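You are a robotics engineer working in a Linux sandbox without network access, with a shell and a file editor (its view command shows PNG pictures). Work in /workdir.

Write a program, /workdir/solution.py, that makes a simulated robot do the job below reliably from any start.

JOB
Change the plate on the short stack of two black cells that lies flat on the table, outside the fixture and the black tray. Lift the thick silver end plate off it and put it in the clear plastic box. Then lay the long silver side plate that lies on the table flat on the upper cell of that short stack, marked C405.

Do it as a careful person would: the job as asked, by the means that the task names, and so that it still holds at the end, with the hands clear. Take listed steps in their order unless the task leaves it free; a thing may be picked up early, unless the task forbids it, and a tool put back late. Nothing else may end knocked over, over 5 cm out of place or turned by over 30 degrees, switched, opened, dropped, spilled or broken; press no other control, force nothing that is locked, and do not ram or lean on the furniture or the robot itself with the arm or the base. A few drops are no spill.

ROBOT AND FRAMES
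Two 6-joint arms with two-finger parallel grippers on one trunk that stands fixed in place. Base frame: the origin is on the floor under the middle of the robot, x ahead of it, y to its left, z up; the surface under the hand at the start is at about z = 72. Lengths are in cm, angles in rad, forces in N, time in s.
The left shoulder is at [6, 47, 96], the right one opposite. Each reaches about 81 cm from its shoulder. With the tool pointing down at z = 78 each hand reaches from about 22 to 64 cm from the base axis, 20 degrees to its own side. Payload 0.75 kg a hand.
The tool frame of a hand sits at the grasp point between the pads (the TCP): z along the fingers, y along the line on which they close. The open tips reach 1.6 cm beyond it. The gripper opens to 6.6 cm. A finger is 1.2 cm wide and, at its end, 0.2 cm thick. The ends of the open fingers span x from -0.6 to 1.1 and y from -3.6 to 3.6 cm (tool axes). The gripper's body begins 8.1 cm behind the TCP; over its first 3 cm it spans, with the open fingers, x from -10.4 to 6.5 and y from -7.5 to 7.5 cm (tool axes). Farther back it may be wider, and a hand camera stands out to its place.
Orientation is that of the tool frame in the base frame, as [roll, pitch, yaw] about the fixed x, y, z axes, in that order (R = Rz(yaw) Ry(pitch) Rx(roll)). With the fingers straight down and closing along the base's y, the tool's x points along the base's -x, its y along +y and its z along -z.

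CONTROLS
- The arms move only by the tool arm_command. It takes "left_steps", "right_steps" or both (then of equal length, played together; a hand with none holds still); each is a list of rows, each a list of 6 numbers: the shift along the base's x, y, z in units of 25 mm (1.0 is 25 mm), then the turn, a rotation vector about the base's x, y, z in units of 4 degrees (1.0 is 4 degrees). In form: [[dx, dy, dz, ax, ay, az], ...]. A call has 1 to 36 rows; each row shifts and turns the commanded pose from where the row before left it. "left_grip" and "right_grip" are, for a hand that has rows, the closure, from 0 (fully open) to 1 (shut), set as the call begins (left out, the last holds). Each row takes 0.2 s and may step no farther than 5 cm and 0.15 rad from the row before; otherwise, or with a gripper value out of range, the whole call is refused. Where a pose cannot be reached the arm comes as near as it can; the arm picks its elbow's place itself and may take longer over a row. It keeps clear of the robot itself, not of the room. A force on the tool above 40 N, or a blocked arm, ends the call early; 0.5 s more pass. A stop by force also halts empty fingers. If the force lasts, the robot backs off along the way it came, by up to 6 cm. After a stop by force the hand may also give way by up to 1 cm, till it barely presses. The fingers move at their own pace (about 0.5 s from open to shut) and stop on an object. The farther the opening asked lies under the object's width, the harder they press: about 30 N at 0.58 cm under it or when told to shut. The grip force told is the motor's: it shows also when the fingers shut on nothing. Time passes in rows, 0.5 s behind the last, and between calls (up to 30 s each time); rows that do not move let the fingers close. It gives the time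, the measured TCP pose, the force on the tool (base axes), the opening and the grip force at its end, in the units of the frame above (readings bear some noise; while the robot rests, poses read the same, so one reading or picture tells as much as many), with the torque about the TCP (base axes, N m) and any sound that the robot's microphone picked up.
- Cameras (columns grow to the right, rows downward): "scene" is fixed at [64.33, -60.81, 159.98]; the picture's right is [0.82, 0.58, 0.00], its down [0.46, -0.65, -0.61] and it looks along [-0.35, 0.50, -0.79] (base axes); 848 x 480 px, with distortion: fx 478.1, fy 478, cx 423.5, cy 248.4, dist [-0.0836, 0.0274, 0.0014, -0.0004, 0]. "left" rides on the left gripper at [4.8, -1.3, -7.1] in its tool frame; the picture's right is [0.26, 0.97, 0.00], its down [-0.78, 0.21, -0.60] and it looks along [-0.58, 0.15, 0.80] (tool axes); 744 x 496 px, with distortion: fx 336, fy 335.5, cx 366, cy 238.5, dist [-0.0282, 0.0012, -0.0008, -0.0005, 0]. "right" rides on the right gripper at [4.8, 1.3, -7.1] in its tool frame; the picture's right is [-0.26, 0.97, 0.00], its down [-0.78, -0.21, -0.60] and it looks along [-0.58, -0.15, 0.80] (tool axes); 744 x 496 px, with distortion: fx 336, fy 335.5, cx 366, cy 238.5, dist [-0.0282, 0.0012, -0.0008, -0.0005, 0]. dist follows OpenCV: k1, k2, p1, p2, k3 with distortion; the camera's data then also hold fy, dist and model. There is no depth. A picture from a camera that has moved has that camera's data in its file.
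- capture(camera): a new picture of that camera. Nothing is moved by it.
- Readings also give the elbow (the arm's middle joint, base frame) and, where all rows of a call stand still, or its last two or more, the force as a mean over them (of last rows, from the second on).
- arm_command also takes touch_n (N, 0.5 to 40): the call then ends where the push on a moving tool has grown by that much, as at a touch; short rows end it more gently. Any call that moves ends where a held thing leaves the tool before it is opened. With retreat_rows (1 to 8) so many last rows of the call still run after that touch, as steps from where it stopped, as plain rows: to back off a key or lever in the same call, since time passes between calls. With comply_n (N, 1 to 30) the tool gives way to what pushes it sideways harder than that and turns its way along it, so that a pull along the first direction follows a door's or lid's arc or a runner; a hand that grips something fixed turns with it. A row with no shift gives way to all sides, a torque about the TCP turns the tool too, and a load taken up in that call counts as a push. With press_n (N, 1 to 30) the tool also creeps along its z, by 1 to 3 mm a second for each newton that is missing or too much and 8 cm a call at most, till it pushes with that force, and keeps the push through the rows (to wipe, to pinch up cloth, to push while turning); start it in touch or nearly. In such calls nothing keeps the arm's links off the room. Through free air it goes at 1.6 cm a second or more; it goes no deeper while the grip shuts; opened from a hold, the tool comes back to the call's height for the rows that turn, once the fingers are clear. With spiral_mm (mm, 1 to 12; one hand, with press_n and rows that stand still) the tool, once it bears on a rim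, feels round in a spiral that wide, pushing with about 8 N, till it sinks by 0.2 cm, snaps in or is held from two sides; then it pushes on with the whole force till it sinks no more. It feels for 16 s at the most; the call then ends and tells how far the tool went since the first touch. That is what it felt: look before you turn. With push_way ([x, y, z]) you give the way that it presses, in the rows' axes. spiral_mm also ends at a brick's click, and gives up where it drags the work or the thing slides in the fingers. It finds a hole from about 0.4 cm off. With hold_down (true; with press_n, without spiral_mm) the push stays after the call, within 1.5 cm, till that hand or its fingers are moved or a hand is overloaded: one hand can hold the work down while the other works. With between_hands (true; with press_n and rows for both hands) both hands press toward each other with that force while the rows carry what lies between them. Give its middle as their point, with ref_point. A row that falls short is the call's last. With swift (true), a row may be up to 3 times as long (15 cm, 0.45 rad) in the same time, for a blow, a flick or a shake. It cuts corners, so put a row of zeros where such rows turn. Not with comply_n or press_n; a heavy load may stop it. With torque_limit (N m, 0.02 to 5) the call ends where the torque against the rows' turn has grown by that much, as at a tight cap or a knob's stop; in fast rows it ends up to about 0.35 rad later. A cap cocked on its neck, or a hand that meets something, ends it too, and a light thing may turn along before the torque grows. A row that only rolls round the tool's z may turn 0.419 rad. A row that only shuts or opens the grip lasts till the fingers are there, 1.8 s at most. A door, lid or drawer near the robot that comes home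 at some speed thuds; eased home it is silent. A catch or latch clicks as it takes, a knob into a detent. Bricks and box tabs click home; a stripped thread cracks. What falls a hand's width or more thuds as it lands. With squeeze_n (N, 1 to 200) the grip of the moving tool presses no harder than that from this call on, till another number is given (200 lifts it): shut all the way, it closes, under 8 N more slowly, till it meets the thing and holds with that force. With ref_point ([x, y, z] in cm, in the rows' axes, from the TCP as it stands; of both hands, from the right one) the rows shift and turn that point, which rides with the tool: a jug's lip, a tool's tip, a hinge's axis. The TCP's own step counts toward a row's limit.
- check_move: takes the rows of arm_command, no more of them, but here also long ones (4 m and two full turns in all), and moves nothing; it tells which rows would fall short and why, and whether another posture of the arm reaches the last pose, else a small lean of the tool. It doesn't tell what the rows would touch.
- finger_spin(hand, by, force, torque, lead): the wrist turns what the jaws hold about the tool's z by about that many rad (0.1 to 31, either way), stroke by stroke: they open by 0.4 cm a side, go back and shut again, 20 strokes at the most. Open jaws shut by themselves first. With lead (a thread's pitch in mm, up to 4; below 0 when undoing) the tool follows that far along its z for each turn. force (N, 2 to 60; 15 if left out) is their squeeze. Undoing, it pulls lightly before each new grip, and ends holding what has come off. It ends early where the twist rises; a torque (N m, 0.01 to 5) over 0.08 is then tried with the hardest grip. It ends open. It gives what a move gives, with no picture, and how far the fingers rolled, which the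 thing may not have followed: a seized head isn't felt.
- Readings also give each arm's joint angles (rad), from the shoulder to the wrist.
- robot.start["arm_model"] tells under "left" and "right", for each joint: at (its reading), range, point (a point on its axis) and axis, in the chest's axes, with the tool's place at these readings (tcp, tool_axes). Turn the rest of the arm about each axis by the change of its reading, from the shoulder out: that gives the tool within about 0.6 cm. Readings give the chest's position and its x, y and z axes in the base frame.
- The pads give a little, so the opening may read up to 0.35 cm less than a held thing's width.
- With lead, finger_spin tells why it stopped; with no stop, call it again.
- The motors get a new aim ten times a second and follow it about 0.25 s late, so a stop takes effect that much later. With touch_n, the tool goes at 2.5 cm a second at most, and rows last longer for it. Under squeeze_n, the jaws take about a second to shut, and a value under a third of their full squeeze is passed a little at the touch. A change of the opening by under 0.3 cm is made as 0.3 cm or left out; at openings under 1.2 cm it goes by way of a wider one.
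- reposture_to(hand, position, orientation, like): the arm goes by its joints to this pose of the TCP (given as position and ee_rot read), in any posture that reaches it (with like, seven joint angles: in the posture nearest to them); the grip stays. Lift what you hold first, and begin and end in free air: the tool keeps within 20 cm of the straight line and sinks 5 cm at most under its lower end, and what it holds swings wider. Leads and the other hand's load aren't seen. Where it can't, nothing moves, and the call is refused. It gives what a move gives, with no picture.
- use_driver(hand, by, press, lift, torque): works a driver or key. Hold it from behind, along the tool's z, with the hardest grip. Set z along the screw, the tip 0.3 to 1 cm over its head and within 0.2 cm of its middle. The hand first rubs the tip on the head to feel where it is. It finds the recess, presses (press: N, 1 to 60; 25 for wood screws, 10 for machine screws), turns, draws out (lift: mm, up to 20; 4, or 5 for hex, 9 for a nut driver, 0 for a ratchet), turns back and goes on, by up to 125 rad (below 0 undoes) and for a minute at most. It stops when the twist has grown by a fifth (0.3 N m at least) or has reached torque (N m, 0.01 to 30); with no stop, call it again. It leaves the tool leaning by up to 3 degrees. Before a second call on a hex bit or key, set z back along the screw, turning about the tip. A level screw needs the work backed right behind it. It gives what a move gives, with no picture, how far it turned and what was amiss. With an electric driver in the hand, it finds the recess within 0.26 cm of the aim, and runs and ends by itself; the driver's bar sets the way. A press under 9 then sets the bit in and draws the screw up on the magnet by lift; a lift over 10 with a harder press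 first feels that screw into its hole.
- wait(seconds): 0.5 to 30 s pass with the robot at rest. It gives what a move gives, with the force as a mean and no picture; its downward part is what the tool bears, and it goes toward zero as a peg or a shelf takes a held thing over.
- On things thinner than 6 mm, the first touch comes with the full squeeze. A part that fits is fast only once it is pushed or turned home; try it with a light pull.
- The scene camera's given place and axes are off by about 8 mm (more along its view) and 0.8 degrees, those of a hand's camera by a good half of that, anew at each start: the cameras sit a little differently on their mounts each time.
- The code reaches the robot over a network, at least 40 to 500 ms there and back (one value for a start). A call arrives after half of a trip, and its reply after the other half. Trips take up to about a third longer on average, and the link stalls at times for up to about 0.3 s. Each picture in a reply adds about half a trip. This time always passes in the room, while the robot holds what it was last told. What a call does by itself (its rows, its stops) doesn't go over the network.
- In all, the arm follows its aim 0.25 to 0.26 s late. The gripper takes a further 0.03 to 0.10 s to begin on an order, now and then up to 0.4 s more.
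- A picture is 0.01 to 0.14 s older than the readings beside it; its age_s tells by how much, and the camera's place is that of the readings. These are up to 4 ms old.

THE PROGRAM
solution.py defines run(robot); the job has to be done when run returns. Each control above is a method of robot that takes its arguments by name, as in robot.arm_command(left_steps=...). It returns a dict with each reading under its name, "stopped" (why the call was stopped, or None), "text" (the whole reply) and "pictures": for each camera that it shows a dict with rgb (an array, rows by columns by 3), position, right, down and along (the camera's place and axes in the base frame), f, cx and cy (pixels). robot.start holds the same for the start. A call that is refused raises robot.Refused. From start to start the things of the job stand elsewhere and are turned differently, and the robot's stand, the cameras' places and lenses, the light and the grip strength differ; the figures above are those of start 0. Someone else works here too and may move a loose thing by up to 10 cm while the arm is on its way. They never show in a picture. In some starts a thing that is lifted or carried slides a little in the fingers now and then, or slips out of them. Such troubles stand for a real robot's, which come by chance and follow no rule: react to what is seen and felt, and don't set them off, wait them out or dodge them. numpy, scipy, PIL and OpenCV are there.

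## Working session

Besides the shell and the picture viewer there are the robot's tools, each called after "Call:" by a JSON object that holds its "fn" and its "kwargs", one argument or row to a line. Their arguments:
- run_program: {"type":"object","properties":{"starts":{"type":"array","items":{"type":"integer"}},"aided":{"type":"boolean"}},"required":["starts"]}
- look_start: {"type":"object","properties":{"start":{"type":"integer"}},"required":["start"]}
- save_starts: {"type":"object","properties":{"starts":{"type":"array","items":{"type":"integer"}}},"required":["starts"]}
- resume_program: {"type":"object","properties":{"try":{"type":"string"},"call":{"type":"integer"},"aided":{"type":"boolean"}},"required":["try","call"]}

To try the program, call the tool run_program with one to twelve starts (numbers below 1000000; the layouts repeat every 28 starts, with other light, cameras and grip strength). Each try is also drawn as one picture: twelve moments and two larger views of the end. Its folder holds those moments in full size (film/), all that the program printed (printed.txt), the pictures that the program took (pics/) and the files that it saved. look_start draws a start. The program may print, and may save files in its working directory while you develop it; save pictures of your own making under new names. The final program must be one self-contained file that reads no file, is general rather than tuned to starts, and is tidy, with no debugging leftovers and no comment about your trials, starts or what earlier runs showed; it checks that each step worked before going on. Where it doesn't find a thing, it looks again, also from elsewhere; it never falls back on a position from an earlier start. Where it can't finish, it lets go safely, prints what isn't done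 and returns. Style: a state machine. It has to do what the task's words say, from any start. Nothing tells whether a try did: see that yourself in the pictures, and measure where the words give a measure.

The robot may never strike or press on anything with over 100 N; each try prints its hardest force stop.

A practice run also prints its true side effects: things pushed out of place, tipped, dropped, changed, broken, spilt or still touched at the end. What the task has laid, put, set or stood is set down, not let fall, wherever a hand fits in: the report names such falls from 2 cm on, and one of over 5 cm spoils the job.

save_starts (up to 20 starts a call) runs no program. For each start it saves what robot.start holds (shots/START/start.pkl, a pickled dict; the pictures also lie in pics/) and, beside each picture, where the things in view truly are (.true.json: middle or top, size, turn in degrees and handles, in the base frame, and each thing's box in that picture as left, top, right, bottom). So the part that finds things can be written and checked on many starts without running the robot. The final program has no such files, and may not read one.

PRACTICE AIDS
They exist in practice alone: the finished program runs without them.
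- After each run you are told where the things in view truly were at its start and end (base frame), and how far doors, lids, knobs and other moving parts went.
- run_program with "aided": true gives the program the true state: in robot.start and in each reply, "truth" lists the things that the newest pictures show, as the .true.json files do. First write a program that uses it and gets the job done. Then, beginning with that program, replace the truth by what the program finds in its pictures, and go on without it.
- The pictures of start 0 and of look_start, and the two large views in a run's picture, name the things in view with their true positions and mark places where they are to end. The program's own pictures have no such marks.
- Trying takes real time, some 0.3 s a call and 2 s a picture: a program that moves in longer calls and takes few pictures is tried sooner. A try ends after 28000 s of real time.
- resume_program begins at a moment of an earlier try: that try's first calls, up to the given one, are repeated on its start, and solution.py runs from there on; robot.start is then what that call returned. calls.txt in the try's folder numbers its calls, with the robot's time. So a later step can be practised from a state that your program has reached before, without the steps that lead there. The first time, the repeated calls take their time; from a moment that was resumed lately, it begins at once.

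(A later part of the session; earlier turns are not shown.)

```bash
cd /workdir && wc -l src/*.py && cat src/a_head.py src/b_shapes.py src/c_vision.py
```

```text
   66 src/a_head.py
  107 src/b_shapes.py
  221 src/c_vision.py
  202 src/d_arm.py
  238 src/e_plan.py
  407 src/f_job.py
 1241 total
"""Change the plate on the short stack of cells.

The end plate is pinched by a rib and set down in the clear box; the side plate is then pinched by a
flange and laid on the upper cell. Parts are found by fitting their edges to the pictures, and each
move is planned against what was seen. Lengths are in cm, angles in rad, all in the base frame.

A hand's pose is [x, y, z, heading, lean, roll]: the place of the fingertips, the way they point seen
from above, how far they lean that way from straight down, and their sideways tilt.
"""
import copy
import itertools
import math
from collections import namedtuple

import cv2
import numpy as np
from scipy.spatial.transform import Rotation

DEG = math.pi / 180
TABLE = 72.0


class Setback(Exception):
    """A step didn't work; the job goes on from a fresh look."""


# ---------------------------------------------------------------- geometry

def rot(vector):
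    return cv2.Rodrigues(np.array(vector, float))[0]


def rz(angle):
    return rot([0, 0, angle])


def wrap(angle, period=2 * math.pi):
    return (angle + period / 2) % period - period / 2


def unit(angle):
    """Level unit vectors at these angles from the base's x."""
    return np.stack([np.cos(angle), np.sin(angle), np.zeros_like(angle)], -1)


def turned(points, angle):
    """Points turned about the vertical."""
    x, y, z, c, s = np.broadcast_arrays(points[..., 0], points[..., 1], points[..., 2], np.cos(angle), np.sin(angle))
    return np.stack([c * x - s * y, s * x + c * y, z], -1)


def dot(a, b):
    return np.einsum("...i,...i", a, b)


def length(vectors):
    return np.sqrt(dot(vectors, vectors))


def grid(*axes):
    return np.array(list(itertools.product(*axes)), float)


def raised(pose, height):
    return pose + np.array([0, 0, height, 0, 0, 0])

# ---------------------------------------------------------------- shapes

def line(a, b, step):
    """Samples (point, tangent) of a straight edge."""
    a, span = np.array(a, float), np.subtract(b, a)
    n = max(1, round(length(span) / step))
    return [np.r_[a + span * (i + 0.5) / n, span / length(span)] for i in range(n)]


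def arc(centre, radius, first, last, n):
    angles = first + (last - first) * (np.arange(n) + 0.5) / n
    return list(np.c_[centre + radius * unit(angles), unit(angles + math.pi / 2)])


def rectangle(xs, ys, z, step):
    return ([e for y in ys for e in line([xs[0], y, z], [xs[1], y, z], step)]
            + [e for x in xs for e in line([x, ys[0], z], [x, ys[1], z], step)])


def cuboid(xs, ys, zs, step):
    """The twelve edges of a block or a pocket; the upper ones count most."""
    return (rectangle(xs, ys, zs[1], step) + rectangle(xs, ys, zs[0], 1.6 * step)
            + [e for x, y in grid(xs, ys) for e in line([x, y, zs[0]], [x, y, zs[1]], 1.6 * step)])


def rounded(x, y, z, radius, step):
    edges = [e for s in (1, -1) for e in line([radius - x, s * y, z], [x - radius, s * y, z], step)
             + line([s * x, radius - y, z], [s * x, y - radius, z], step)]
    for k, (sx, sy) in enumerate([(1, 1), (-1, 1), (-1, -1), (1, -1)]):
        edges += arc([sx * (x - radius), sy * (y - radius), z], radius, k * math.pi / 2, (k + 1) * math.pi / 2, 5)
    return edges


def both(half):
    return -half, half


class Shape:
    """A part's size, edges and solid blocks; the origin is the middle of its underside, x its long axis."""

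    def __init__(self, name, size, edges, blocks):
        self.name, self.size = name, np.array(size)
        self.points, self.tangents = np.split(np.array(edges), 2, axis=1)
        self.blocks = np.reshape(blocks, (-1, 3, 2)) + [0.02, -0.02]
        self.corners = grid(both(0.5), both(0.5), (0, 1)) * size

    def seen_from(self, eye):
        """The edges (points, tangents) that the part itself doesn't hide from an eye."""
        rays = (eye - self.points)[:, None, :, None] + 1e-9
        crossings = np.sort((self.blocks - self.points[:, None, :, None]) / rays, -1)
        hidden = (crossings[..., 1].min(-1) > np.maximum(crossings[..., 0].max(-1), 0)).any(1)
        return self.points[~hidden], self.tangents[~hidden]


def end_plate(width=5.85, inner=5.28, rib=0.3, cross=(2.41, 2.8), bar=7.5, end=9.05, floor=0.52):
    """A thick plate with six pockets between a rim, a middle rib and two cross ribs."""
    edges = cuboid(both(end), both(width), (0, 2), 0.8)
    for xs, ys in itertools.product([(-bar, -cross[1]), both(cross[0]), (cross[1], bar)], [(-inner, -rib), (rib, inner)]):
        edges += cuboid(xs, ys, (floor, 2), 1.2)
    blocks = [(both(end), both(width), (0, floor))]
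    blocks += [(both(end), ys, (0, 2)) for ys in ((-width, -inner), both(rib), (inner, width))]
    blocks += [(xs, both(width), (0, 2)) for xs in ((-end, -bar), (-cross[1], -cross[0]), cross, (bar, end))]
    return Shape("end plate", (18.2, 11.8, 2.0), edges, blocks)


def side_plate(end=14.5, inner=5.24, width=5.4, sheet=0.15, top=1.6, far=12.6, near=4.55, row=3.0, hole=0.47):
    """A sheet with eight holes and two upturned flanges."""
    edges = [e for y, z in grid(both(1), (sheet, top)) for e in line([-end, y * inner, z], [end, y * inner, z], 1.3)]
    edges += [e for y, z in grid(both(1), (0, top)) for e in line([-end, y * width, z], [end, y * width, z], 1.3)]
    edges += [e for x in both(end) for e in line([x, -inner, sheet], [x, inner, sheet], 0.5)]
    edges += [e for x, y in grid(both(far) + both(near), both(row)) for e in arc([x, y, sheet], hole, 0, 2 * math.pi, 10)]
    blocks = [(both(end), both(width), (0, sheet))] + [(both(end), ys, (0, top)) for ys in ((-width, -inner), (inner, width))]
    return Shape("side plate", (29.0, 10.8, 1.6), edges, blocks)


END_PLATE, SIDE_PLATE = end_plate(), side_plate()
STACK = Shape("stack", (18.2, 11.8, 9.0), cuboid(both(9.1), both(5.9), (0, 9), 0.55)
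              + rectangle(both(9.1), both(5.9), 4.5, 2.0), [both(9.1), both(5.9), (0, 9)])
BOX = Shape("box", (32.1, 24.1, 16.2), rounded(15.97, 11.97, 15.7, 5.0, 1.0) + rounded(14.78, 10.78, 16.1, 3.9, 1.0)
            + rounded(13.2, 9.2, 0.5, 3.4, 1.2), [])


class Thing:
    """A shape at a pose in the base frame."""

    def __init__(self, shape, position, R):
        self.shape, self.position, self.R = shape, np.array(position, float), R

    @property
    def yaw(self):
        return math.atan2(self.R[1, 0], self.R[0, 0])

    @property
    def spot(self):
        return np.r_[self.position, self.yaw]

    @property
    def middle(self):
        return self.world([0, 0, self.shape.size[2] / 2])

    def world(self, local):
        return np.asarray(local) @ self.R.T + self.position

    def local(self, world):
        return (np.asarray(world) - self.position) @ self.R


# ---------------------------------------------------------------- vision

FINE_SCALES = [(1.2, 1), (0.7, 1)]  # blur in pixels, and the stride through a shape's edge samples
CHANCE = 0.15  # the quality of a match with nothing in particular
DOUBT = 0.004  # how strongly a fit is drawn to its guess


class Camera:
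    """A camera's lens and pose; `pivot` is the point about which its pose may be turned wrongly."""

    def __init__(self, lens, position, R, pivot):
        self.lens, self.position, self.R, self.pivot = lens, position, R, pivot

    def turned(self, turn):
        return Camera(self.lens, self.pivot + turn @ (self.position - self.pivot), self.R @ turn.T, self.pivot)

    def project(self, points):
        return self.pixels((points - self.position) @ self.R.T)

    def pixels(self, q):
        """Where points given in the camera's own axes lie in its picture."""
        fx, fy, cx, cy, k1, k2, p1, p2, k3 = self.lens
        depth = np.maximum(q[..., 2], 0.3)
        x, y = np.clip(q[..., 0] / depth, -1.5, 1.5), np.clip(q[..., 1] / depth, -1.2, 1.2)
        r2 = x * x + y * y
        gain = 1 + r2 * (k1 + r2 * (k2 + r2 * k3)) + 2 * (p1 * y + p2 * x)
        return np.stack([fx * (x * gain + p2 * r2) + cx, fy * (y * gain + p1 * r2) + cy], -1)


def blur(image, sigma):
    return cv2.GaussianBlur(image, (0, 0), sigma)


def edge_field(image, free):
    """Edge direction (as a doubled angle) times a contrast-free strength, per pixel."""
    smooth = blur(image, 0.8)
    gx, gy = cv2.Sobel(smooth, cv2.CV_32F, 1, 0), cv2.Sobel(smooth, cv2.CV_32F, 0, 1)
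    xx, yy, xy = (gx * gx).sum(2), (gy * gy).sum(2), (gx * gy).sum(2)
    energy = xx + yy
    noise = np.percentile(energy[free], 30) if free.any() else 0.0
    field = np.dstack([xx - yy, 2 * xy]) / (0.5 * energy + blur(energy, 2.0) + 6 * noise + 4)[..., None]
    return (field * free[..., None]).astype(np.float32)


class View:
    """One picture, with the parts of it that are hidden."""

    def __init__(self, picture, pivot=None):
        position = np.array(picture["position"], float)
        lens = [float(a) for a in (picture["f"], picture.get("fy", picture["f"]), picture["cx"], picture["cy"],
                                   *picture.get("dist", [0] * 5))]
        R = Rotation.from_matrix([picture["right"], picture["down"], picture["along"]]).as_matrix()
        self.camera = Camera(lens, position, R, position if pivot is None else pivot)
        self.rgb = picture["rgb"]
        self.image = self.rgb.astype(np.float32) @ np.array(
            [[0.33, 0.25], [0.34, 0.0], [0.33, -0.25]], np.float32)
        self.free = np.zeros(self.rgb.shape[:2], np.uint8)
        self.free[3:-3, 3:-3] = 1
        self.fields = {}
        self.scales = [(2, 2)] + FINE_SCALES if pivot is None else [(6, 3), (3.5, 2), (2, 1)] + FINE_SCALES

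    def shows(self, pixels):
        return cv2.remap(self.free, pixels, None, cv2.INTER_NEAREST)[0]

    def field(self, sigma):
        """The edge field, blurred so that a lone edge keeps its strength."""
        if not self.fields:
            self.fields[0] = edge_field(self.image, self.free > 0)
        if sigma not in self.fields:
            self.fields[sigma] = blur(self.fields[0], sigma) * math.sqrt(sigma + 0.3)
        return self.fields[sigma]

    def without(self, bodies, margin=3):
        """A copy in which whatever lies behind the given convex bodies is hidden."""
        view = copy.copy(self)
        view.free, view.fields = self.free.copy(), {}
        for body in bodies:
            hull = cv2.convexHull(np.clip(self.camera.project(body), -9000, 9000).astype(np.int32))
            cv2.fillConvexPoly(view.free, hull, 0)
            cv2.polylines(view.free, [hull], True, 0, 2 * margin)
        return view

    def flat_field(self, camera, xs, ys, z):
        """The edge field of the picture laid out on a level plane."""
        grid = np.stack(np.broadcast_arrays(xs[None, :], ys[:, None], z), -1)
        pixels = camera.project(grid).astype(np.float32)
        free = cv2.remap(self.free, pixels, None, cv2.INTER_NEAREST) > 0
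        return edge_field(cv2.remap(self.image, pixels, None, cv2.INTER_LINEAR), free)


def seen_edges(thing, camera):
    return thing.shape.seen_from(thing.local(camera.position))


def sweep(view, camera, shape, area, z, count):
    """The best few level poses of a shape with its middle in an area (x0, x1, y0, y1), with their scores."""
    cell = 0.5
    pad = math.ceil(np.linalg.norm(shape.size[:2]) / 2 / cell) + 1
    nx, ny = round((area[1] - area[0]) / cell) + 1, round((area[3] - area[2]) / cell) + 1
    xs = area[0] + (np.arange(2 * (nx + 2 * pad)) / 2 - pad) * cell
    ys = area[2] + (np.arange(2 * (ny + 2 * pad)) / 2 - pad) * cell
    layers = {}
    best, best_yaw = np.full((ny, nx), -1.0), np.zeros((ny, nx))
    for yaw in np.arange(0, 180, 3) * DEG:
        middle = Thing(shape, [(area[0] + area[1]) / 2, (area[2] + area[3]) / 2, z], rz(yaw))
        points, tangents = seen_edges(middle, camera)
        offsets = np.round((points @ middle.R.T)[:, :2] / cell).astype(int) + pad
        angles = np.round(2 * (np.arctan2(tangents[:, 1], tangents[:, 0]) + yaw) % (2 * math.pi), 2)
        total, maps = np.zeros((ny, nx), np.float32), {}
        for (i, j), height, angle in zip(offsets, np.round(points[:, 2] / 0.8) * 0.8, angles):
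            if height not in layers:
                layers[height] = blur(view.flat_field(camera, xs, ys, z + height), 1.3)[::2, ::2]
            if (height, angle) not in maps:
                field = layers[height]
                maps[height, angle] = -math.cos(angle) * field[..., 0] - math.sin(angle) * field[..., 1]
            total += maps[height, angle][j:j + ny, i:i + nx]
        total /= len(points)
        best_yaw[total > best] = yaw
        best = np.maximum(best, total)
    found = []
    for _ in range(count):
        j, i = np.unravel_index(best.argmax(), best.shape)
        found.append((best[j, i], Thing(shape, [area[0] + i * cell, area[2] + j * cell, z], rz(best_yaw[j, i]))))
        best[max(0, j - 3):j + 4, max(0, i - 3):i + 4] = -1
    return found


class Match(namedtuple("Match", "thing turn quality share")):
    """A fitted thing, the camera's turn, how well the edges in view agree, and the share of them that is in view."""

    @property
    def evidence(self):
        return (self.quality - CHANCE) * self.share


class Matcher:
    """Fits a thing's pose and the camera's turn to the edges of one picture, from many starts at once.

    The nine unknowns are the thing's shift and turn from a guess and the camera's turn, all in base axes.
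    """

    def __init__(self, view, guess, spread):
        self.view, self.guess, self.spread = view, guess, np.maximum(spread, 1e-4)

    def project(self, x, points):
        camera, guess = self.view.camera, self.guess
        look = camera.R @ Rotation.from_rotvec(-x[:, 6:]).as_matrix()
        R = look @ Rotation.from_rotvec(x[:, 3:6]).as_matrix() @ guess.R
        origin = np.einsum("nij,nj->ni", look, guess.position + x[:, :3] - camera.pivot)
        origin += camera.R @ (camera.pivot - camera.position)
        return camera.pixels(points.astype(np.float32) @ R.swapaxes(1, 2).astype(np.float32) + origin[:, None].astype(np.float32))

    def solution(self, x):
        return Thing(self.guess.shape, self.guess.position + x[:3], rot(x[3:6]) @ self.guess.R), rot(x[6:])

    def climb(self, x, sigma, stride):
        """Move each row of x uphill on the edge field blurred by sigma; gives the rows, best first, and its rating."""
        thing, turn = self.solution(x[0])
        points, tangents = (a[::stride] for a in seen_edges(thing, self.view.camera.turned(turn)))
        way = self.project(x, points + 0.1 * tangents) - self.project(x, points)
        normal = way[..., ::-1] * np.float32([1, -1]) / (length(way)[..., None] + 1e-9)
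        doubled = np.stack([normal[..., 0] ** 2 - normal[..., 1] ** 2, 2 * normal[..., 0] * normal[..., 1]], -1)
        nudged = self.project(x[0] + np.r_[np.zeros((1, 9)), np.eye(9) * 2e-3], points)
        slopes = dot(nudged[1:] - nudged[0], normal[0]) / 2e-3 * self.view.shows(nudged[:1])
        field, width = self.view.field(sigma), math.hypot(sigma, 0.9)
        count = max(self.view.shows(nudged[:1]).sum(), 0.4 * len(points))

        def response(pixels):
            return dot(cv2.remap(field, pixels, None, cv2.INTER_LINEAR), doubled)

        pull = DOUBT / self.spread ** 2
        stiffness = np.linalg.inv(0.3 * slopes @ slopes.T / count / width ** 2 + np.diag(pull + 0.05 / self.spread ** 2))
        for _ in range(5):
            pixels = self.project(x, points)
            uphill = (response(pixels + width * normal) - response(pixels - width * normal)) / width
            x = x + (uphill @ slopes.T / count - pull * x) @ stiffness
        scores = response(self.project(x, points)).sum(1) / count
        order = np.argsort(0.5 * x ** 2 @ pull - scores)
        return x[order], scores[order[0]], count / len(points)

    def best(self, starts, tilt=(0, 0, 0)):
        """Thin out random starts from coarse to fine, then once more round the winner."""
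        random = np.random.default_rng(0)
        x = np.r_[np.zeros(6), tilt][None]
        for scales, count, share in ((self.view.scales, starts, 1.0), (FINE_SCALES, starts // 3, 0.4)):
            x = np.r_[x[:1], x[0] + random.normal(size=(count, 9)) * self.spread * share]
            for sigma, stride in scales:
                x, *rating = self.climb(x, sigma, stride)
                x = x[:max(len(x) // 6, 10)]
        return Match(*self.solution(x[0]), *rating)


def search(view, shape, regions, spread):
    """The best match of a shape that lies level in one of the regions (area, height), turned any way."""
    tilts = grid((-1, 0, 1), (-1, 0, 1), [0]) * spread[6:] if spread[6] else np.zeros((1, 3))
    found = [(score, thing, tilt) for tilt in tilts for area, z in regions
             for score, thing in sweep(view, view.camera.turned(rot(tilt)), shape, area, z, 1 if spread[6] else 5)]
    found.sort(key=lambda guess: -guess[0])
    matches = [Matcher(view, thing, spread).best(400, tilt) for _, thing, tilt in found[:6]]
    return max(matches, key=lambda match: match.evidence)


def around(thing, distance):
    x, y, _ = thing.position
    return x - distance, x + distance, y - distance, y + distance


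def red_button(view, area, z):
    """Where a round red button lies in an area, if one is seen there."""
    cell = 0.25
    xs, ys = np.arange(area[0], area[1], cell), np.arange(area[2], area[3], cell)
    pixels = view.camera.project(np.stack(np.broadcast_arrays(xs[None, :], ys[:, None], z), -1)).astype(np.float32)
    r, g, b = cv2.remap(view.rgb, pixels, None, cv2.INTER_LINEAR).astype(float).transpose(2, 0, 1)
    red = (r > 1.5 * np.maximum(g, b) + 10) & (abs(g - b) < 0.25 * r)
    _, _, stats, centres = cv2.connectedComponentsWithStats(red.astype(np.uint8))
    for (_, _, width, height, count), (i, j) in sorted(zip(stats[1:], centres[1:]), key=lambda blob: -blob[0][4]):
        if 4 < count * cell ** 2 < 30 and max(width, height) * cell < 8:
            return np.array([area[0] + i * cell, area[2] + j * cell, z])
    return None
```

```bash
cd /workdir && cat src/d_arm.py src/e_plan.py
```

```text
# ---------------------------------------------------------------- arms

TIP = np.array([0.9, 0.0, 1.6])
LENS = np.array([4.8, 0.0, -7.1])
SIGHT = np.array([-0.42, 0.0, 0.91])  # a line of sight that passes between the open fingers
DOWN = np.diag([-1.0, 1.0, -1.0])
FINGER = np.array([[-0.1, 0.0, 1.7], [1.1, 0.0, 1.7], [-0.1, 0.25, 1.7], [1.1, 0.25, 1.7],
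                   [-2.7, 0.5, -4.3], [2.9, 0.5, -4.3], [-2.7, 2.8, -4.3], [2.9, 2.8, -4.3],
                   [2.7, 0.4, -3.2], [2.7, 2.6, -3.2], [-2.0, 0.7, -7.0], [2.0, 0.7, -7.0], [2.0, 2.8, -7.0]])
HAND = np.array(  # balls (x, y, z, radius) in the tool frame: fingers, camera, rail, motor, bracket, wrist
    [[0, y, -2.2, 1.2] for y in (-3, 3)] + [[x, y, -4.6, 1.4] for x in (-1.5, 1.5) for y in (-3.4, 3.4)]
    + [[5.3, y, -7.8, 1.2] for y in (-1.3, 1.3)]
    + [[x, y, -8.2, 1.2] for x in (-0.8, 0.8) for y in (-6.3, -3.5, 3.5, 6.3)] + [[-1.5, 0, -11, 3]]
    + [[x, y, -11.2, 2.3] for x in (-7.5, -10.2) for y in (-1.1, 1.1)] + [[0, 0, z, 4.2] for z in (-15.5, -18, -21)])
LIMB_RADIUS = 3.3
FULL_OPENING = 6.6
EMPTY = 0.07  # shut fingers read less than this with nothing between them
MAX_REACH = 56.8  # of the wrist from the shoulder; beyond it the joints' friction reads as a collision

Posture = namedtuple("Posture", "elbow wrist bearing reach shoulder_lift forearm_roll wrist_bend hand_roll")


def orientation(poses):
    """The tool's axes at hand poses."""
    heading, lean, roll = poses[..., 3], poses[..., 4, None], poses[..., 5, None]
    ahead, left, up = unit(heading), unit(heading + math.pi / 2), np.array([0, 0, 1.0])
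    down = np.sin(lean) * ahead - np.cos(lean) * up
    return np.stack([-np.cos(lean) * ahead - np.sin(lean) * up, np.cos(roll) * left - np.sin(roll) * down,
                     np.sin(roll) * left + np.cos(roll) * down], -1)


class Arm:
    """One arm: where it is, which poses it can take, and its moves."""

    def __init__(self, robot, side):
        self.robot, self.side = robot, side
        self.outward = 1 if side == "left" else -1
        model = robot.start["arm_model"][side]
        _, shoulder, _, elbow, _, wrist, _ = np.array(model["point"])
        self.shoulder = shoulder + robot.start["chest position"]
        self.upper, self.fore, self.hand = length(np.array([elbow - shoulder, wrist - elbow, model["tcp"] - wrist]))
        self.shift, self.twist = np.zeros(3), np.eye(3)  # how the hand really stands from its reading
        self.closure, self.loaded = 0.0, False
        self.read(robot.start)

    def read(self, reply):
        self.tcp = self.shift + reply[self.side + "_position"]
        self.R_read = Rotation.from_euler("xyz", reply[self.side + "_ee_rot"]).as_matrix()
        self.opening = reply[self.side + "_grip_width"]
        self.push = reply[self.side + "_ft_force"][2]

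    def correct(self, tcp, R):
        """Take this for the tool's true pose, and carry the difference over to later readings."""
        change = tcp - self.tcp
        self.tcp, self.shift, self.shoulder = tcp, self.shift + change, self.shoulder + change
        self.twist = self.R_read.T @ R

    @property
    def R(self):
        return self.R_read @ self.twist

    @property
    def pose(self):
        return np.r_[self.tcp + self.R @ TIP, Rotation.from_matrix(self.R @ DOWN).as_euler("ZYX") * [1, -1, 1]]

    def posture(self, poses):
        R = orientation(poses)
        R_read = R @ self.twist.T
        fingers, closing = R_read[..., 2], R_read[..., 1]
        wrist = poses[..., :3] - R @ TIP - self.hand * fingers
        span = wrist - self.shoulder
        reach, bearing = length(span), np.arctan2(span[..., 1], span[..., 0])
        fold = (self.upper ** 2 + reach ** 2 - self.fore ** 2) / (2 * self.upper * reach)
        lift = np.arcsin(span[..., 2] / reach) + np.arccos(np.clip(fold, -1, 1))
        elbow = self.shoulder + self.upper * turned(unit(lift)[..., [0, 2, 1]], bearing)
        forearm = (wrist - elbow) / length(wrist - elbow)[..., None]
        left = unit(bearing + math.pi / 2)
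        hinge = np.cross(forearm, fingers)
        return Posture(elbow, wrist, bearing, reach, lift,
                       np.arctan2(dot(fingers, left), dot(fingers, np.cross(left, forearm))),
                       np.arctan2(length(hinge), dot(forearm, fingers)),
                       np.arctan2(dot(np.cross(hinge, closing), fingers), dot(hinge, closing)))

    def ease(self, poses, reach):
        """How far each joint is from its limit: 0 at the limit, 1 or more with room to spare."""
        p = self.posture(poses)
        return np.stack([(reach - p.reach) / 3, (p.reach - 19) / 5, (p.shoulder_lift - 11 * DEG) / (5 * DEG),
                         (p.wrist_bend - 14 * DEG) / (12 * DEG), (121 * DEG - p.wrist_bend) / (8 * DEG),
                         (160 * DEG - abs(p.forearm_roll)) / (25 * DEG), (168 * DEG - abs(p.hand_roll)) / (12 * DEG),
                         (115 * DEG - abs(p.bearing)) / (15 * DEG)], -1)

    def balls(self, poses):
        """Centres and radii of balls that cover the hand and the forearm."""
        R, p = orientation(poses), self.posture(poses)
        hand = poses[..., None, :3] + (HAND[:, :3] - TIP) @ np.swapaxes(R, -1, -2)
        limb = p.wrist[..., None, :] + np.linspace(0.15, 1, 7)[:, None] * (p.elbow - p.wrist)[..., None, :]
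        return np.concatenate([hand, limb], -2), np.r_[HAND[:, 3], [LIMB_RADIUS] * 7]

    def fingers(self):
        """The two fingers as convex bodies in the base frame."""
        return [(FINGER + [0, self.opening / 2, 0]) * [1, s, 1] @ self.R.T + self.tcp for s in (1, -1)]

    def bodies(self):
        """Convex bodies that cover the whole arm."""
        centres, radii = self.balls(self.pose)
        corners = grid((-1, 1), (-1, 1), (-1, 1)) * 0.85
        upper_arm = np.r_[centres[-1] + 4 * corners, self.shoulder + 4 * corners]
        return [c + r * corners for c, r in zip(centres, radii)] + [upper_arm] + self.fingers()

    def within_reach(self, pose, reach):
        """The pose, drawn level toward the shoulder until the wrist is no farther from it than `reach`."""
        p = self.posture(pose)
        height = p.wrist[2] - self.shoulder[2]
        excess = length(p.wrist[:2] - self.shoulder[:2]) - math.sqrt(max(reach ** 2 - height ** 2, 400))
        return pose - np.r_[max(excess, 0) * unit(p.bearing), 0, 0, 0]

    def blend(self, first, last, count):
        """Poses from one to another: the wrist goes straight and the hand is never wound up."""
        ends, shares = np.array([first, last]), np.linspace(0, 1, count)[:, None]
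        p = self.posture(ends)
        ends[:, 3] = p.bearing + wrap(ends[:, 3] - p.bearing)
        poses = ends[0] + shares * (ends[1] - ends[0])
        poses[:, :3] += p.wrist[0] + shares * (p.wrist[1] - p.wrist[0]) - self.posture(poses).wrist
        return poses

    def rows_to(self, pose):
        """Rows that lead from the measured pose to another: gentle at both ends, and slow at full stretch."""
        poses = self.blend(self.pose, pose, 200)
        way = np.r_[0, np.cumsum(length(np.diff(poses * [1, 1, 1, 28, 28, 28], axis=0)))]
        pace = np.minimum(np.interp(self.posture(poses).reach, [52, 55.5], [2.2 if self.loaded else 3.5, 0.45]),
                          0.5 + np.sqrt(np.minimum(way, way[-1] - way)))
        times = np.r_[0, np.cumsum(np.diff(way) / pace[1:])]
        ticks = np.linspace(0, times[-1], math.ceil(times[-1] + 0.01) + 1)
        poses = np.stack([np.interp(ticks, times, column) for column in poses.T], 1)
        R = orientation(poses)
        turns = Rotation.from_matrix(R[1:] @ np.swapaxes(R[:-1], 1, 2)).as_rotvec()
        return np.c_[np.diff(poses[:, :3] - R @ TIP, axis=0) / 2.5, turns / (4 * DEG)]

    def send(self, rows):
        """Play rows; tells why the robot stopped them, if it did."""
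        for i in range(0, len(rows), 36):
            call = {self.side + "_steps": rows[i:i + 36].tolist(), self.side + "_grip": self.closure}
            try:
                reply = self.robot.arm_command(**call)
            except self.robot.Refused as refusal:
                raise Setback(f"a move was refused: {refusal}")
            self.read(reply)
            if self.loaded and self.opening < EMPTY:
                self.loaded = False
                raise Setback("the part slipped out of the fingers")
            if reply["stopped"]:
                return reply["stopped"]
        return None

    def follow(self, pose):
        """Head for a pose once; the rows start from the measured pose, which makes up for the joints' sag."""
        for _ in range(3):
            stopped = self.send(self.rows_to(pose))
            if not stopped:
                return
        raise Setback(f"the {self.side} arm was stopped: {stopped}")

    def move(self, pose, tolerance):
        """Go to a pose and correct until the hand is there; being a little high does no harm."""
        for _ in range(6):
            self.follow(pose)
            if self.is_at(pose, tolerance):
                return

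    def is_at(self, pose, tolerance):
        error = self.pose - pose
        error[3] = wrap(error[3])
        return (length(error[:2]) < tolerance and -0.4 - tolerance / 2 < error[2] < 1 + 2 * tolerance
                and length(error[3:]) < (1 + 3 * tolerance) * DEG)

    def rise(self, pose, slack):
        """Go up to a pose from rest on something, aiming higher by the slack that the soft joints will take up."""
        self.follow(self.within_reach(raised(pose, slack), self.posture(pose).reach))

    def lower(self, pose):
        """Go down toward a pose until the hand bears on something; tells how far above it that was."""
        free_push, lost = None, 0.0
        for _ in range(24):
            before = self.pose
            step = np.clip(before[2] - pose[2] - 1.5, 0.6, 2.5)
            aim = before if free_push is not None and lost else pose
            stopped = self.send(self.rows_to(np.r_[aim[:2], before[2] - step, aim[3:]]))
            sunk, above = before[2] - self.pose[2], self.pose[2] - pose[2]
            lost = 0.0 if sunk > step / 2 else lost + step - sunk
            if free_push is None and not lost:
                free_push = self.push
            pressing = free_push is not None and self.push > free_push + 14
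            if stopped or pressing or above < -1.5 or lost > (0.35 if above < 0.6 else 3.5 if free_push is None else 2):
                break
        return above

    def grip(self, opening):
        """Set the fingers' opening and wait for them."""
        self.loaded = False
        self.closure = 1 - opening / FULL_OPENING
        self.send(np.zeros((4, 6)))

# ---------------------------------------------------------------- planning

def outside(a, b):
    """The signed distance from a corner region, given the distances beyond its two sides."""
    return np.sqrt(np.maximum(a, 0) ** 2 + np.maximum(b, 0) ** 2) + np.minimum(np.maximum(a, b), 0)


def beyond(points, centre, half, yaw):
    """How far points lie outside a level rectangle, seen from above."""
    x, y, c, s = points[..., 0] - centre[0], points[..., 1] - centre[1], math.cos(yaw), math.sin(yaw)
    return outside(abs(c * x + s * y) - half[0], abs(c * y - s * x) - half[1])


class Block(namedtuple("Block", "centre half top yaw")):
    """An upright solid, from the floor to its top."""

    def gap(self, points):
        return outside(beyond(points, self.centre, self.half, self.yaw), points[..., 2] - self.top)


class Walls(namedtuple("Walls", "centre top yaw")):
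    """The sloping walls and the rim of the box."""

    def gap(self, points):
        depth = self.top - points[..., 2]
        out = beyond(points, self.centre, (10.7, 6.7), self.yaw) - np.interp(depth, [0, 16], [4.1, 2.3])
        return outside(np.maximum(-out, out - np.interp(depth, [1.7, 3.2], [1.2, 0.15])), -depth)


def obstacle_of(thing):
    top = thing.position[2] + thing.shape.size[2]
    if thing.shape is BOX:
        return Walls(thing.position, top, thing.yaw)
    return Block(thing.position, thing.shape.size / 2, top, thing.yaw)


TABLE_TOP = Block((0, 0), (200, 200), TABLE, 0)
PLATFORM = Block((0, 0), (19, 62), 83.5, 0)
TRUNK = Block((-3, 0), (5, 5), 200, 0)

Grip = namedtuple("Grip", "x y z heading lean width cost droop")  # the fingertips' place is in the part's frame


def rib_grips(pinches, leans):
    """The end plate's grips at pinches (x, y, direction, width) beside the middle of a pocket, from either way."""
    grips = []
    for (x, y, direction, width), half, lean in itertools.product(pinches, (0, math.pi), leans):
        ahead = 0.75 * math.tan((lean + 18) * DEG) - 0.35  # centres the leaning fingers in the pocket
        tips = [x, y, 0.5] + ahead * unit(direction + half)
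        grips.append(Grip(*tips, direction + half, lean * DEG, width, (lean / 45) ** 4, 0))
    return Grip(*np.array(grips).T)


def flange_grips():
    """The side plate's grips: either flange, at its middle or a little short of it."""
    grips = [Grip(way * (0.4 - short), y, 0.15, (1 - way) * math.pi / 2, lean * DEG, 0.16,
                  (lean / 60) ** 4 + (short / 3) ** 2, 0.5 + short / 2)
             for y, way, lean, short in grid(both(5.3), (1, -1), (0, 15, 25, 35, 40, 45), (0, 2, 3, 4))]
    return Grip(*np.array(grips).T)


MIDDLE_RIB = [(0, 0, 0, 0.6)]
OUTER_RIBS = ([(x, y, 0, 0.6) for x, y in grid((-5.15, 0, 5.15), both(5.57))]
              + [(x, y, math.pi / 2, 1.55) for x, y in grid(both(8.3), both(2.8))])

# carry: grips that balance the part; draw: grips that reach farther but can only shift it where it lies;
# slews: turns of the part that the closing fingers take up; reach: the wrist's limit under this load;
# slack: how far the soft joints give before the part leaves its support
Handling = namedtuple("Handling", "carry draw slews reach slack")
HANDLING = {END_PLATE: Handling(rib_grips(MIDDLE_RIB, range(5, 40, 5)), rib_grips(OUTER_RIBS, range(10, 45, 5)),
                                np.arange(-20, 21, 5) * DEG, 54.5, 5.0),
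            SIDE_PLATE: Handling(flange_grips(), None, np.zeros(1), 56.5, 3.5)}


def slides(part, radius):
    """Spots (x, y, z, yaw, cost) to which a part at a spot could be shifted without lifting it."""
    steps = range(-int(radius), int(radius) + 1)
    return np.r_[part, 0] + [[x, y, 0, turn * DEG, 0.4 * any((x, y, turn)) + (x * x + y * y) / 30 + (turn / 60) ** 2]
                             for x, y, turn in grid(steps, steps, range(-50, 51, 10)) if math.hypot(x, y) < radius]


def hand_poses(spots, grip):
    """The hand's poses for a part at spots (x, y, z, yaw), one row a spot and one column a grip."""
    yaw = spots[:, 3:4]
    tips = spots[:, None, :3] + turned(np.stack(np.atleast_1d(grip.x, grip.y, grip.z), -1), yaw)
    return np.concatenate([tips, np.stack(np.broadcast_arrays(yaw + grip.heading, grip.lean, 0.0), -1)], -1)


def hand_pose(spot, grip):
    return hand_poses(spot[None], grip)[0, 0]


def held_spot(pose, grip):
    """The spot of a part that is held by a hand at this pose."""
    yaw = pose[3] - grip.heading
    return np.r_[pose[:3] - turned(np.array(grip[:3]), yaw), yaw]


def lifted(pose, grip):
    """The pose at which a held part has just left its support."""
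    return raised(pose, 1.5 + grip.droop)


def outline(shape):
    """Points round the underside of a part."""
    steps = np.linspace(-0.5, 0.5, 9)
    return np.r_[grid(steps, (-0.5, 0.5), [0]), grid((-0.5, 0.5), steps[2:-2:2], [0])] * shape.size


def load_of(shape, grip):
    """The outline of a held part, from the fingertips, with x along the hand's heading."""
    return turned(outline(shape) - [grip.x, grip.y, grip.z + grip.droop], -grip.heading)


def penalty(margins):
    """Zero where all margins are 1 or more, growing toward 0, and endless below it."""
    return np.where(margins.min(-1) < 0, np.inf, (np.clip(1 - margins, 0, 1) ** 2).sum(-1))


def costlier(spots, costs):
    """Spots with costs added to their own, less those that become endless."""
    return np.c_[spots[:, :4], spots[:, 4] + costs][np.isfinite(costs)]


class Room:
    """What an arm has to keep clear of, and how far it may reach."""

    def __init__(self, arm, obstacles, reach):
        self.arm, self.obstacles, self.reach = arm, obstacles, reach

    def gap(self, points):
        return np.min([obstacle.gap(points) for obstacle in self.obstacles], 0)

    def hand_gap(self, poses):
        centres, radii = self.arm.balls(poses)
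        return (self.gap(centres) - radii).min(-1)

    def pose_cost(self, poses, reach):
        cost = 2 * penalty(self.arm.ease(poses, reach))
        able = np.isfinite(cost)
        if able.any():
            cost[able] += 4 * penalty((self.hand_gap(poses[able])[:, None] - 0.9) / 1.6)
        return cost

    def fitting(self, shape, spots):
        """Those spots (x, y, z, yaw, cost) that a part fits, with a cost for little room or poor support added."""
        edge = spots[:, None, :3] + turned(outline(shape), spots[:, 3:4])
        column = np.concatenate([edge + [0, 0, height] for height in (1, 6, 15)], 1)
        beside = [np.where(obstacle.top > spots[:, 2:3] + 0.5, obstacle.gap(column), 9) for obstacle in self.obstacles]
        footing = self.gap(spots[:, None, :3] + 3 * unit(np.arange(8) * math.pi / 4) - [0, 0, 2]).max(1)
        return costlier(spots, 3 * penalty((np.min(beside, (0, 2))[:, None] - 0.8) / 2.2) + 2 * np.maximum(footing + 0.5, 0) ** 2)

    def place_costs(self, spots, grips):
        """The cost of holding a part at spots, one row a spot and one column a grip."""
        return self.pose_cost(hand_poses(spots, grips), self.reach) + spots[:, 4:]

    def launch(self, shape, grip, pick):
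        """The pose from which to lift a part: where it lies, or a short slide nearer and clear of the box's rim."""
        spots = self.fitting(shape, slides(held_spot(pick, grip), 4.3))
        costs = self.place_costs(spots, grip)[:, 0]
        return hand_pose(spots[costs.argmin()], grip) if np.isfinite(costs).any() else pick

    def way_cost(self, stops, load):
        """The cost of going through these poses, and whether it is safe."""
        poses = np.concatenate([self.arm.blend(a, b, 3 + int(length((b - a)[:3]) / 2 + 10 * abs(wrap(b[3] - a[3]))))
                                for a, b in zip(stops, stops[1:])])
        steps = np.r_[0, length(np.diff(poses * [1, 1, 1, 8, 8, 8], axis=0))]
        ease, gaps = self.arm.ease(poses, self.reach), self.hand_gap(poses)
        if load is not None:
            gaps = np.minimum(gaps, self.gap(poses[:, None, :3] + turned(load, poses[:, 3:4])).min(-1))
        away = length(poses[:, None, :3] - poses[[0, -1], :3])
        spare = min((gaps - np.minimum(1.5, (gaps[[0, -1]] - 0.5 + 0.05 * away).min(-1))).min(),
                    3 * (ease - np.minimum(0, ease[0] - 0.1)).min())
        crowding = np.maximum(1 - gaps / 4.5, 0) ** 2 + 0.3 * (np.maximum(1 - ease / 0.7, 0) ** 2).sum(1)
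        return steps @ (0.03 + crowding) + 20 * max(-spare, 0), spare >= 0

    def route(self, first, last, load=None):
        """The stops on a clear way up, across and down from one pose to another, or None."""
        arm = self.arm
        start, end = arm.posture(first), arm.posture(last)
        easy = self.reach - 2

        def stops(climb, aside, out, x2, y2, x, y, turn, straighten):
            height = max(first[2], last[2]) + climb
            x1, y1, _ = turned(np.array([out, aside, 0]), start.bearing)
            up = arm.within_reach(np.r_[first[:2] + [x1, y1], height, first[3:]], max(start.reach, easy))
            over = arm.within_reach(np.r_[last[:2] + [x2, y2], height, last[3:]], max(end.reach, easy))
            middle = arm.blend(up, over, 3)[1]
            bend = np.array([x, y, 0, turn, -straighten * middle[4], 0])
            way = [first, up] + [arm.within_reach(middle + bend, easy)] * bool(bend.any()) + [over]
            return [a for a, b in zip(way, way[1:] + [last]) if abs(a - b).max() > 0.01] + [last]

        if abs(first - last).max() <= 0.01:
            return [last]
        choices = [(0, 2, 4, 6, 9, 12, 15, 18), (0, -9, -6, -3, 3, 6, 9)] + [(0, -4, -2, 2, 4)] * 3
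        choices += [(0, -7, 7), (0, -7, 7), (0, -0.7, 0.7), (0, 1)]
        best = [0] * len(choices)
        cost, safe = self.way_cost(stops(*best), load)
        for i in list(range(len(choices))) * 2:
            for value in choices[i]:
                trial = best[:i] + [value] + best[i + 1:]
                if trial != best and (result := self.way_cost(stops(*trial), load))[0] < cost - 0.02:
                    best, (cost, safe) = trial, result
        return stops(*best)[1:] if safe else None

    def carry_route(self, shape, grip, first, spot):
        """The stops on the way of a held part to a little above a spot, or None."""
        last = self.arm.within_reach(raised(hand_pose(spot, grip), 4 + grip.droop), self.reach - 0.2)
        return self.route(first, last, load_of(shape, grip))


Leg = namedtuple("Leg", "arm grip pick spot cost carried")


def onward(rooms, shape, stages, goals):
    """Those stages from which a part can be taken on to a goal, with the cost of that added."""
    grips, stages, costs = HANDLING[shape].carry, rooms[0].fitting(shape, stages), np.inf
    for room in rooms:
        finish = room.place_costs(goals, grips).min(0, initial=np.inf) + grips.cost
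        costs = np.minimum(costs, (room.pose_cost(hand_poses(stages, grips), MAX_REACH - 0.5) + finish).min(1))
    return costlier(stages, costs)


def legs(rooms, part, spots, carried):
    """Ways to take hold of a part and to carry it, or else to draw it, to one of the spots."""
    handling, found = HANDLING[part.shape], []
    grips = handling.carry if carried else handling.draw
    for room in rooms:
        picks = hand_poses(part.spot[None], grips) + handling.slews[:, None, None] * np.eye(6)[3]
        costs = room.pose_cost(picks, MAX_REACH) + (handling.slews[:, None] / (16 * DEG)) ** 2 + grips.cost
        able = np.flatnonzero(np.isfinite(costs.min(0)))
        totals = costs.min(0)[able] + room.place_costs(spots, Grip(*np.array(grips)[:, able]))
        for g, total in zip(able, totals.T):
            grip, pick = Grip(*np.array(grips)[:, g]), picks[costs[:, g].argmin(), g]
            found += [Leg(room.arm, grip, pick, spots[s], total[s], carried)
                      for s in np.argsort(total)[:3] if np.isfinite(total[s])]
    return found
```

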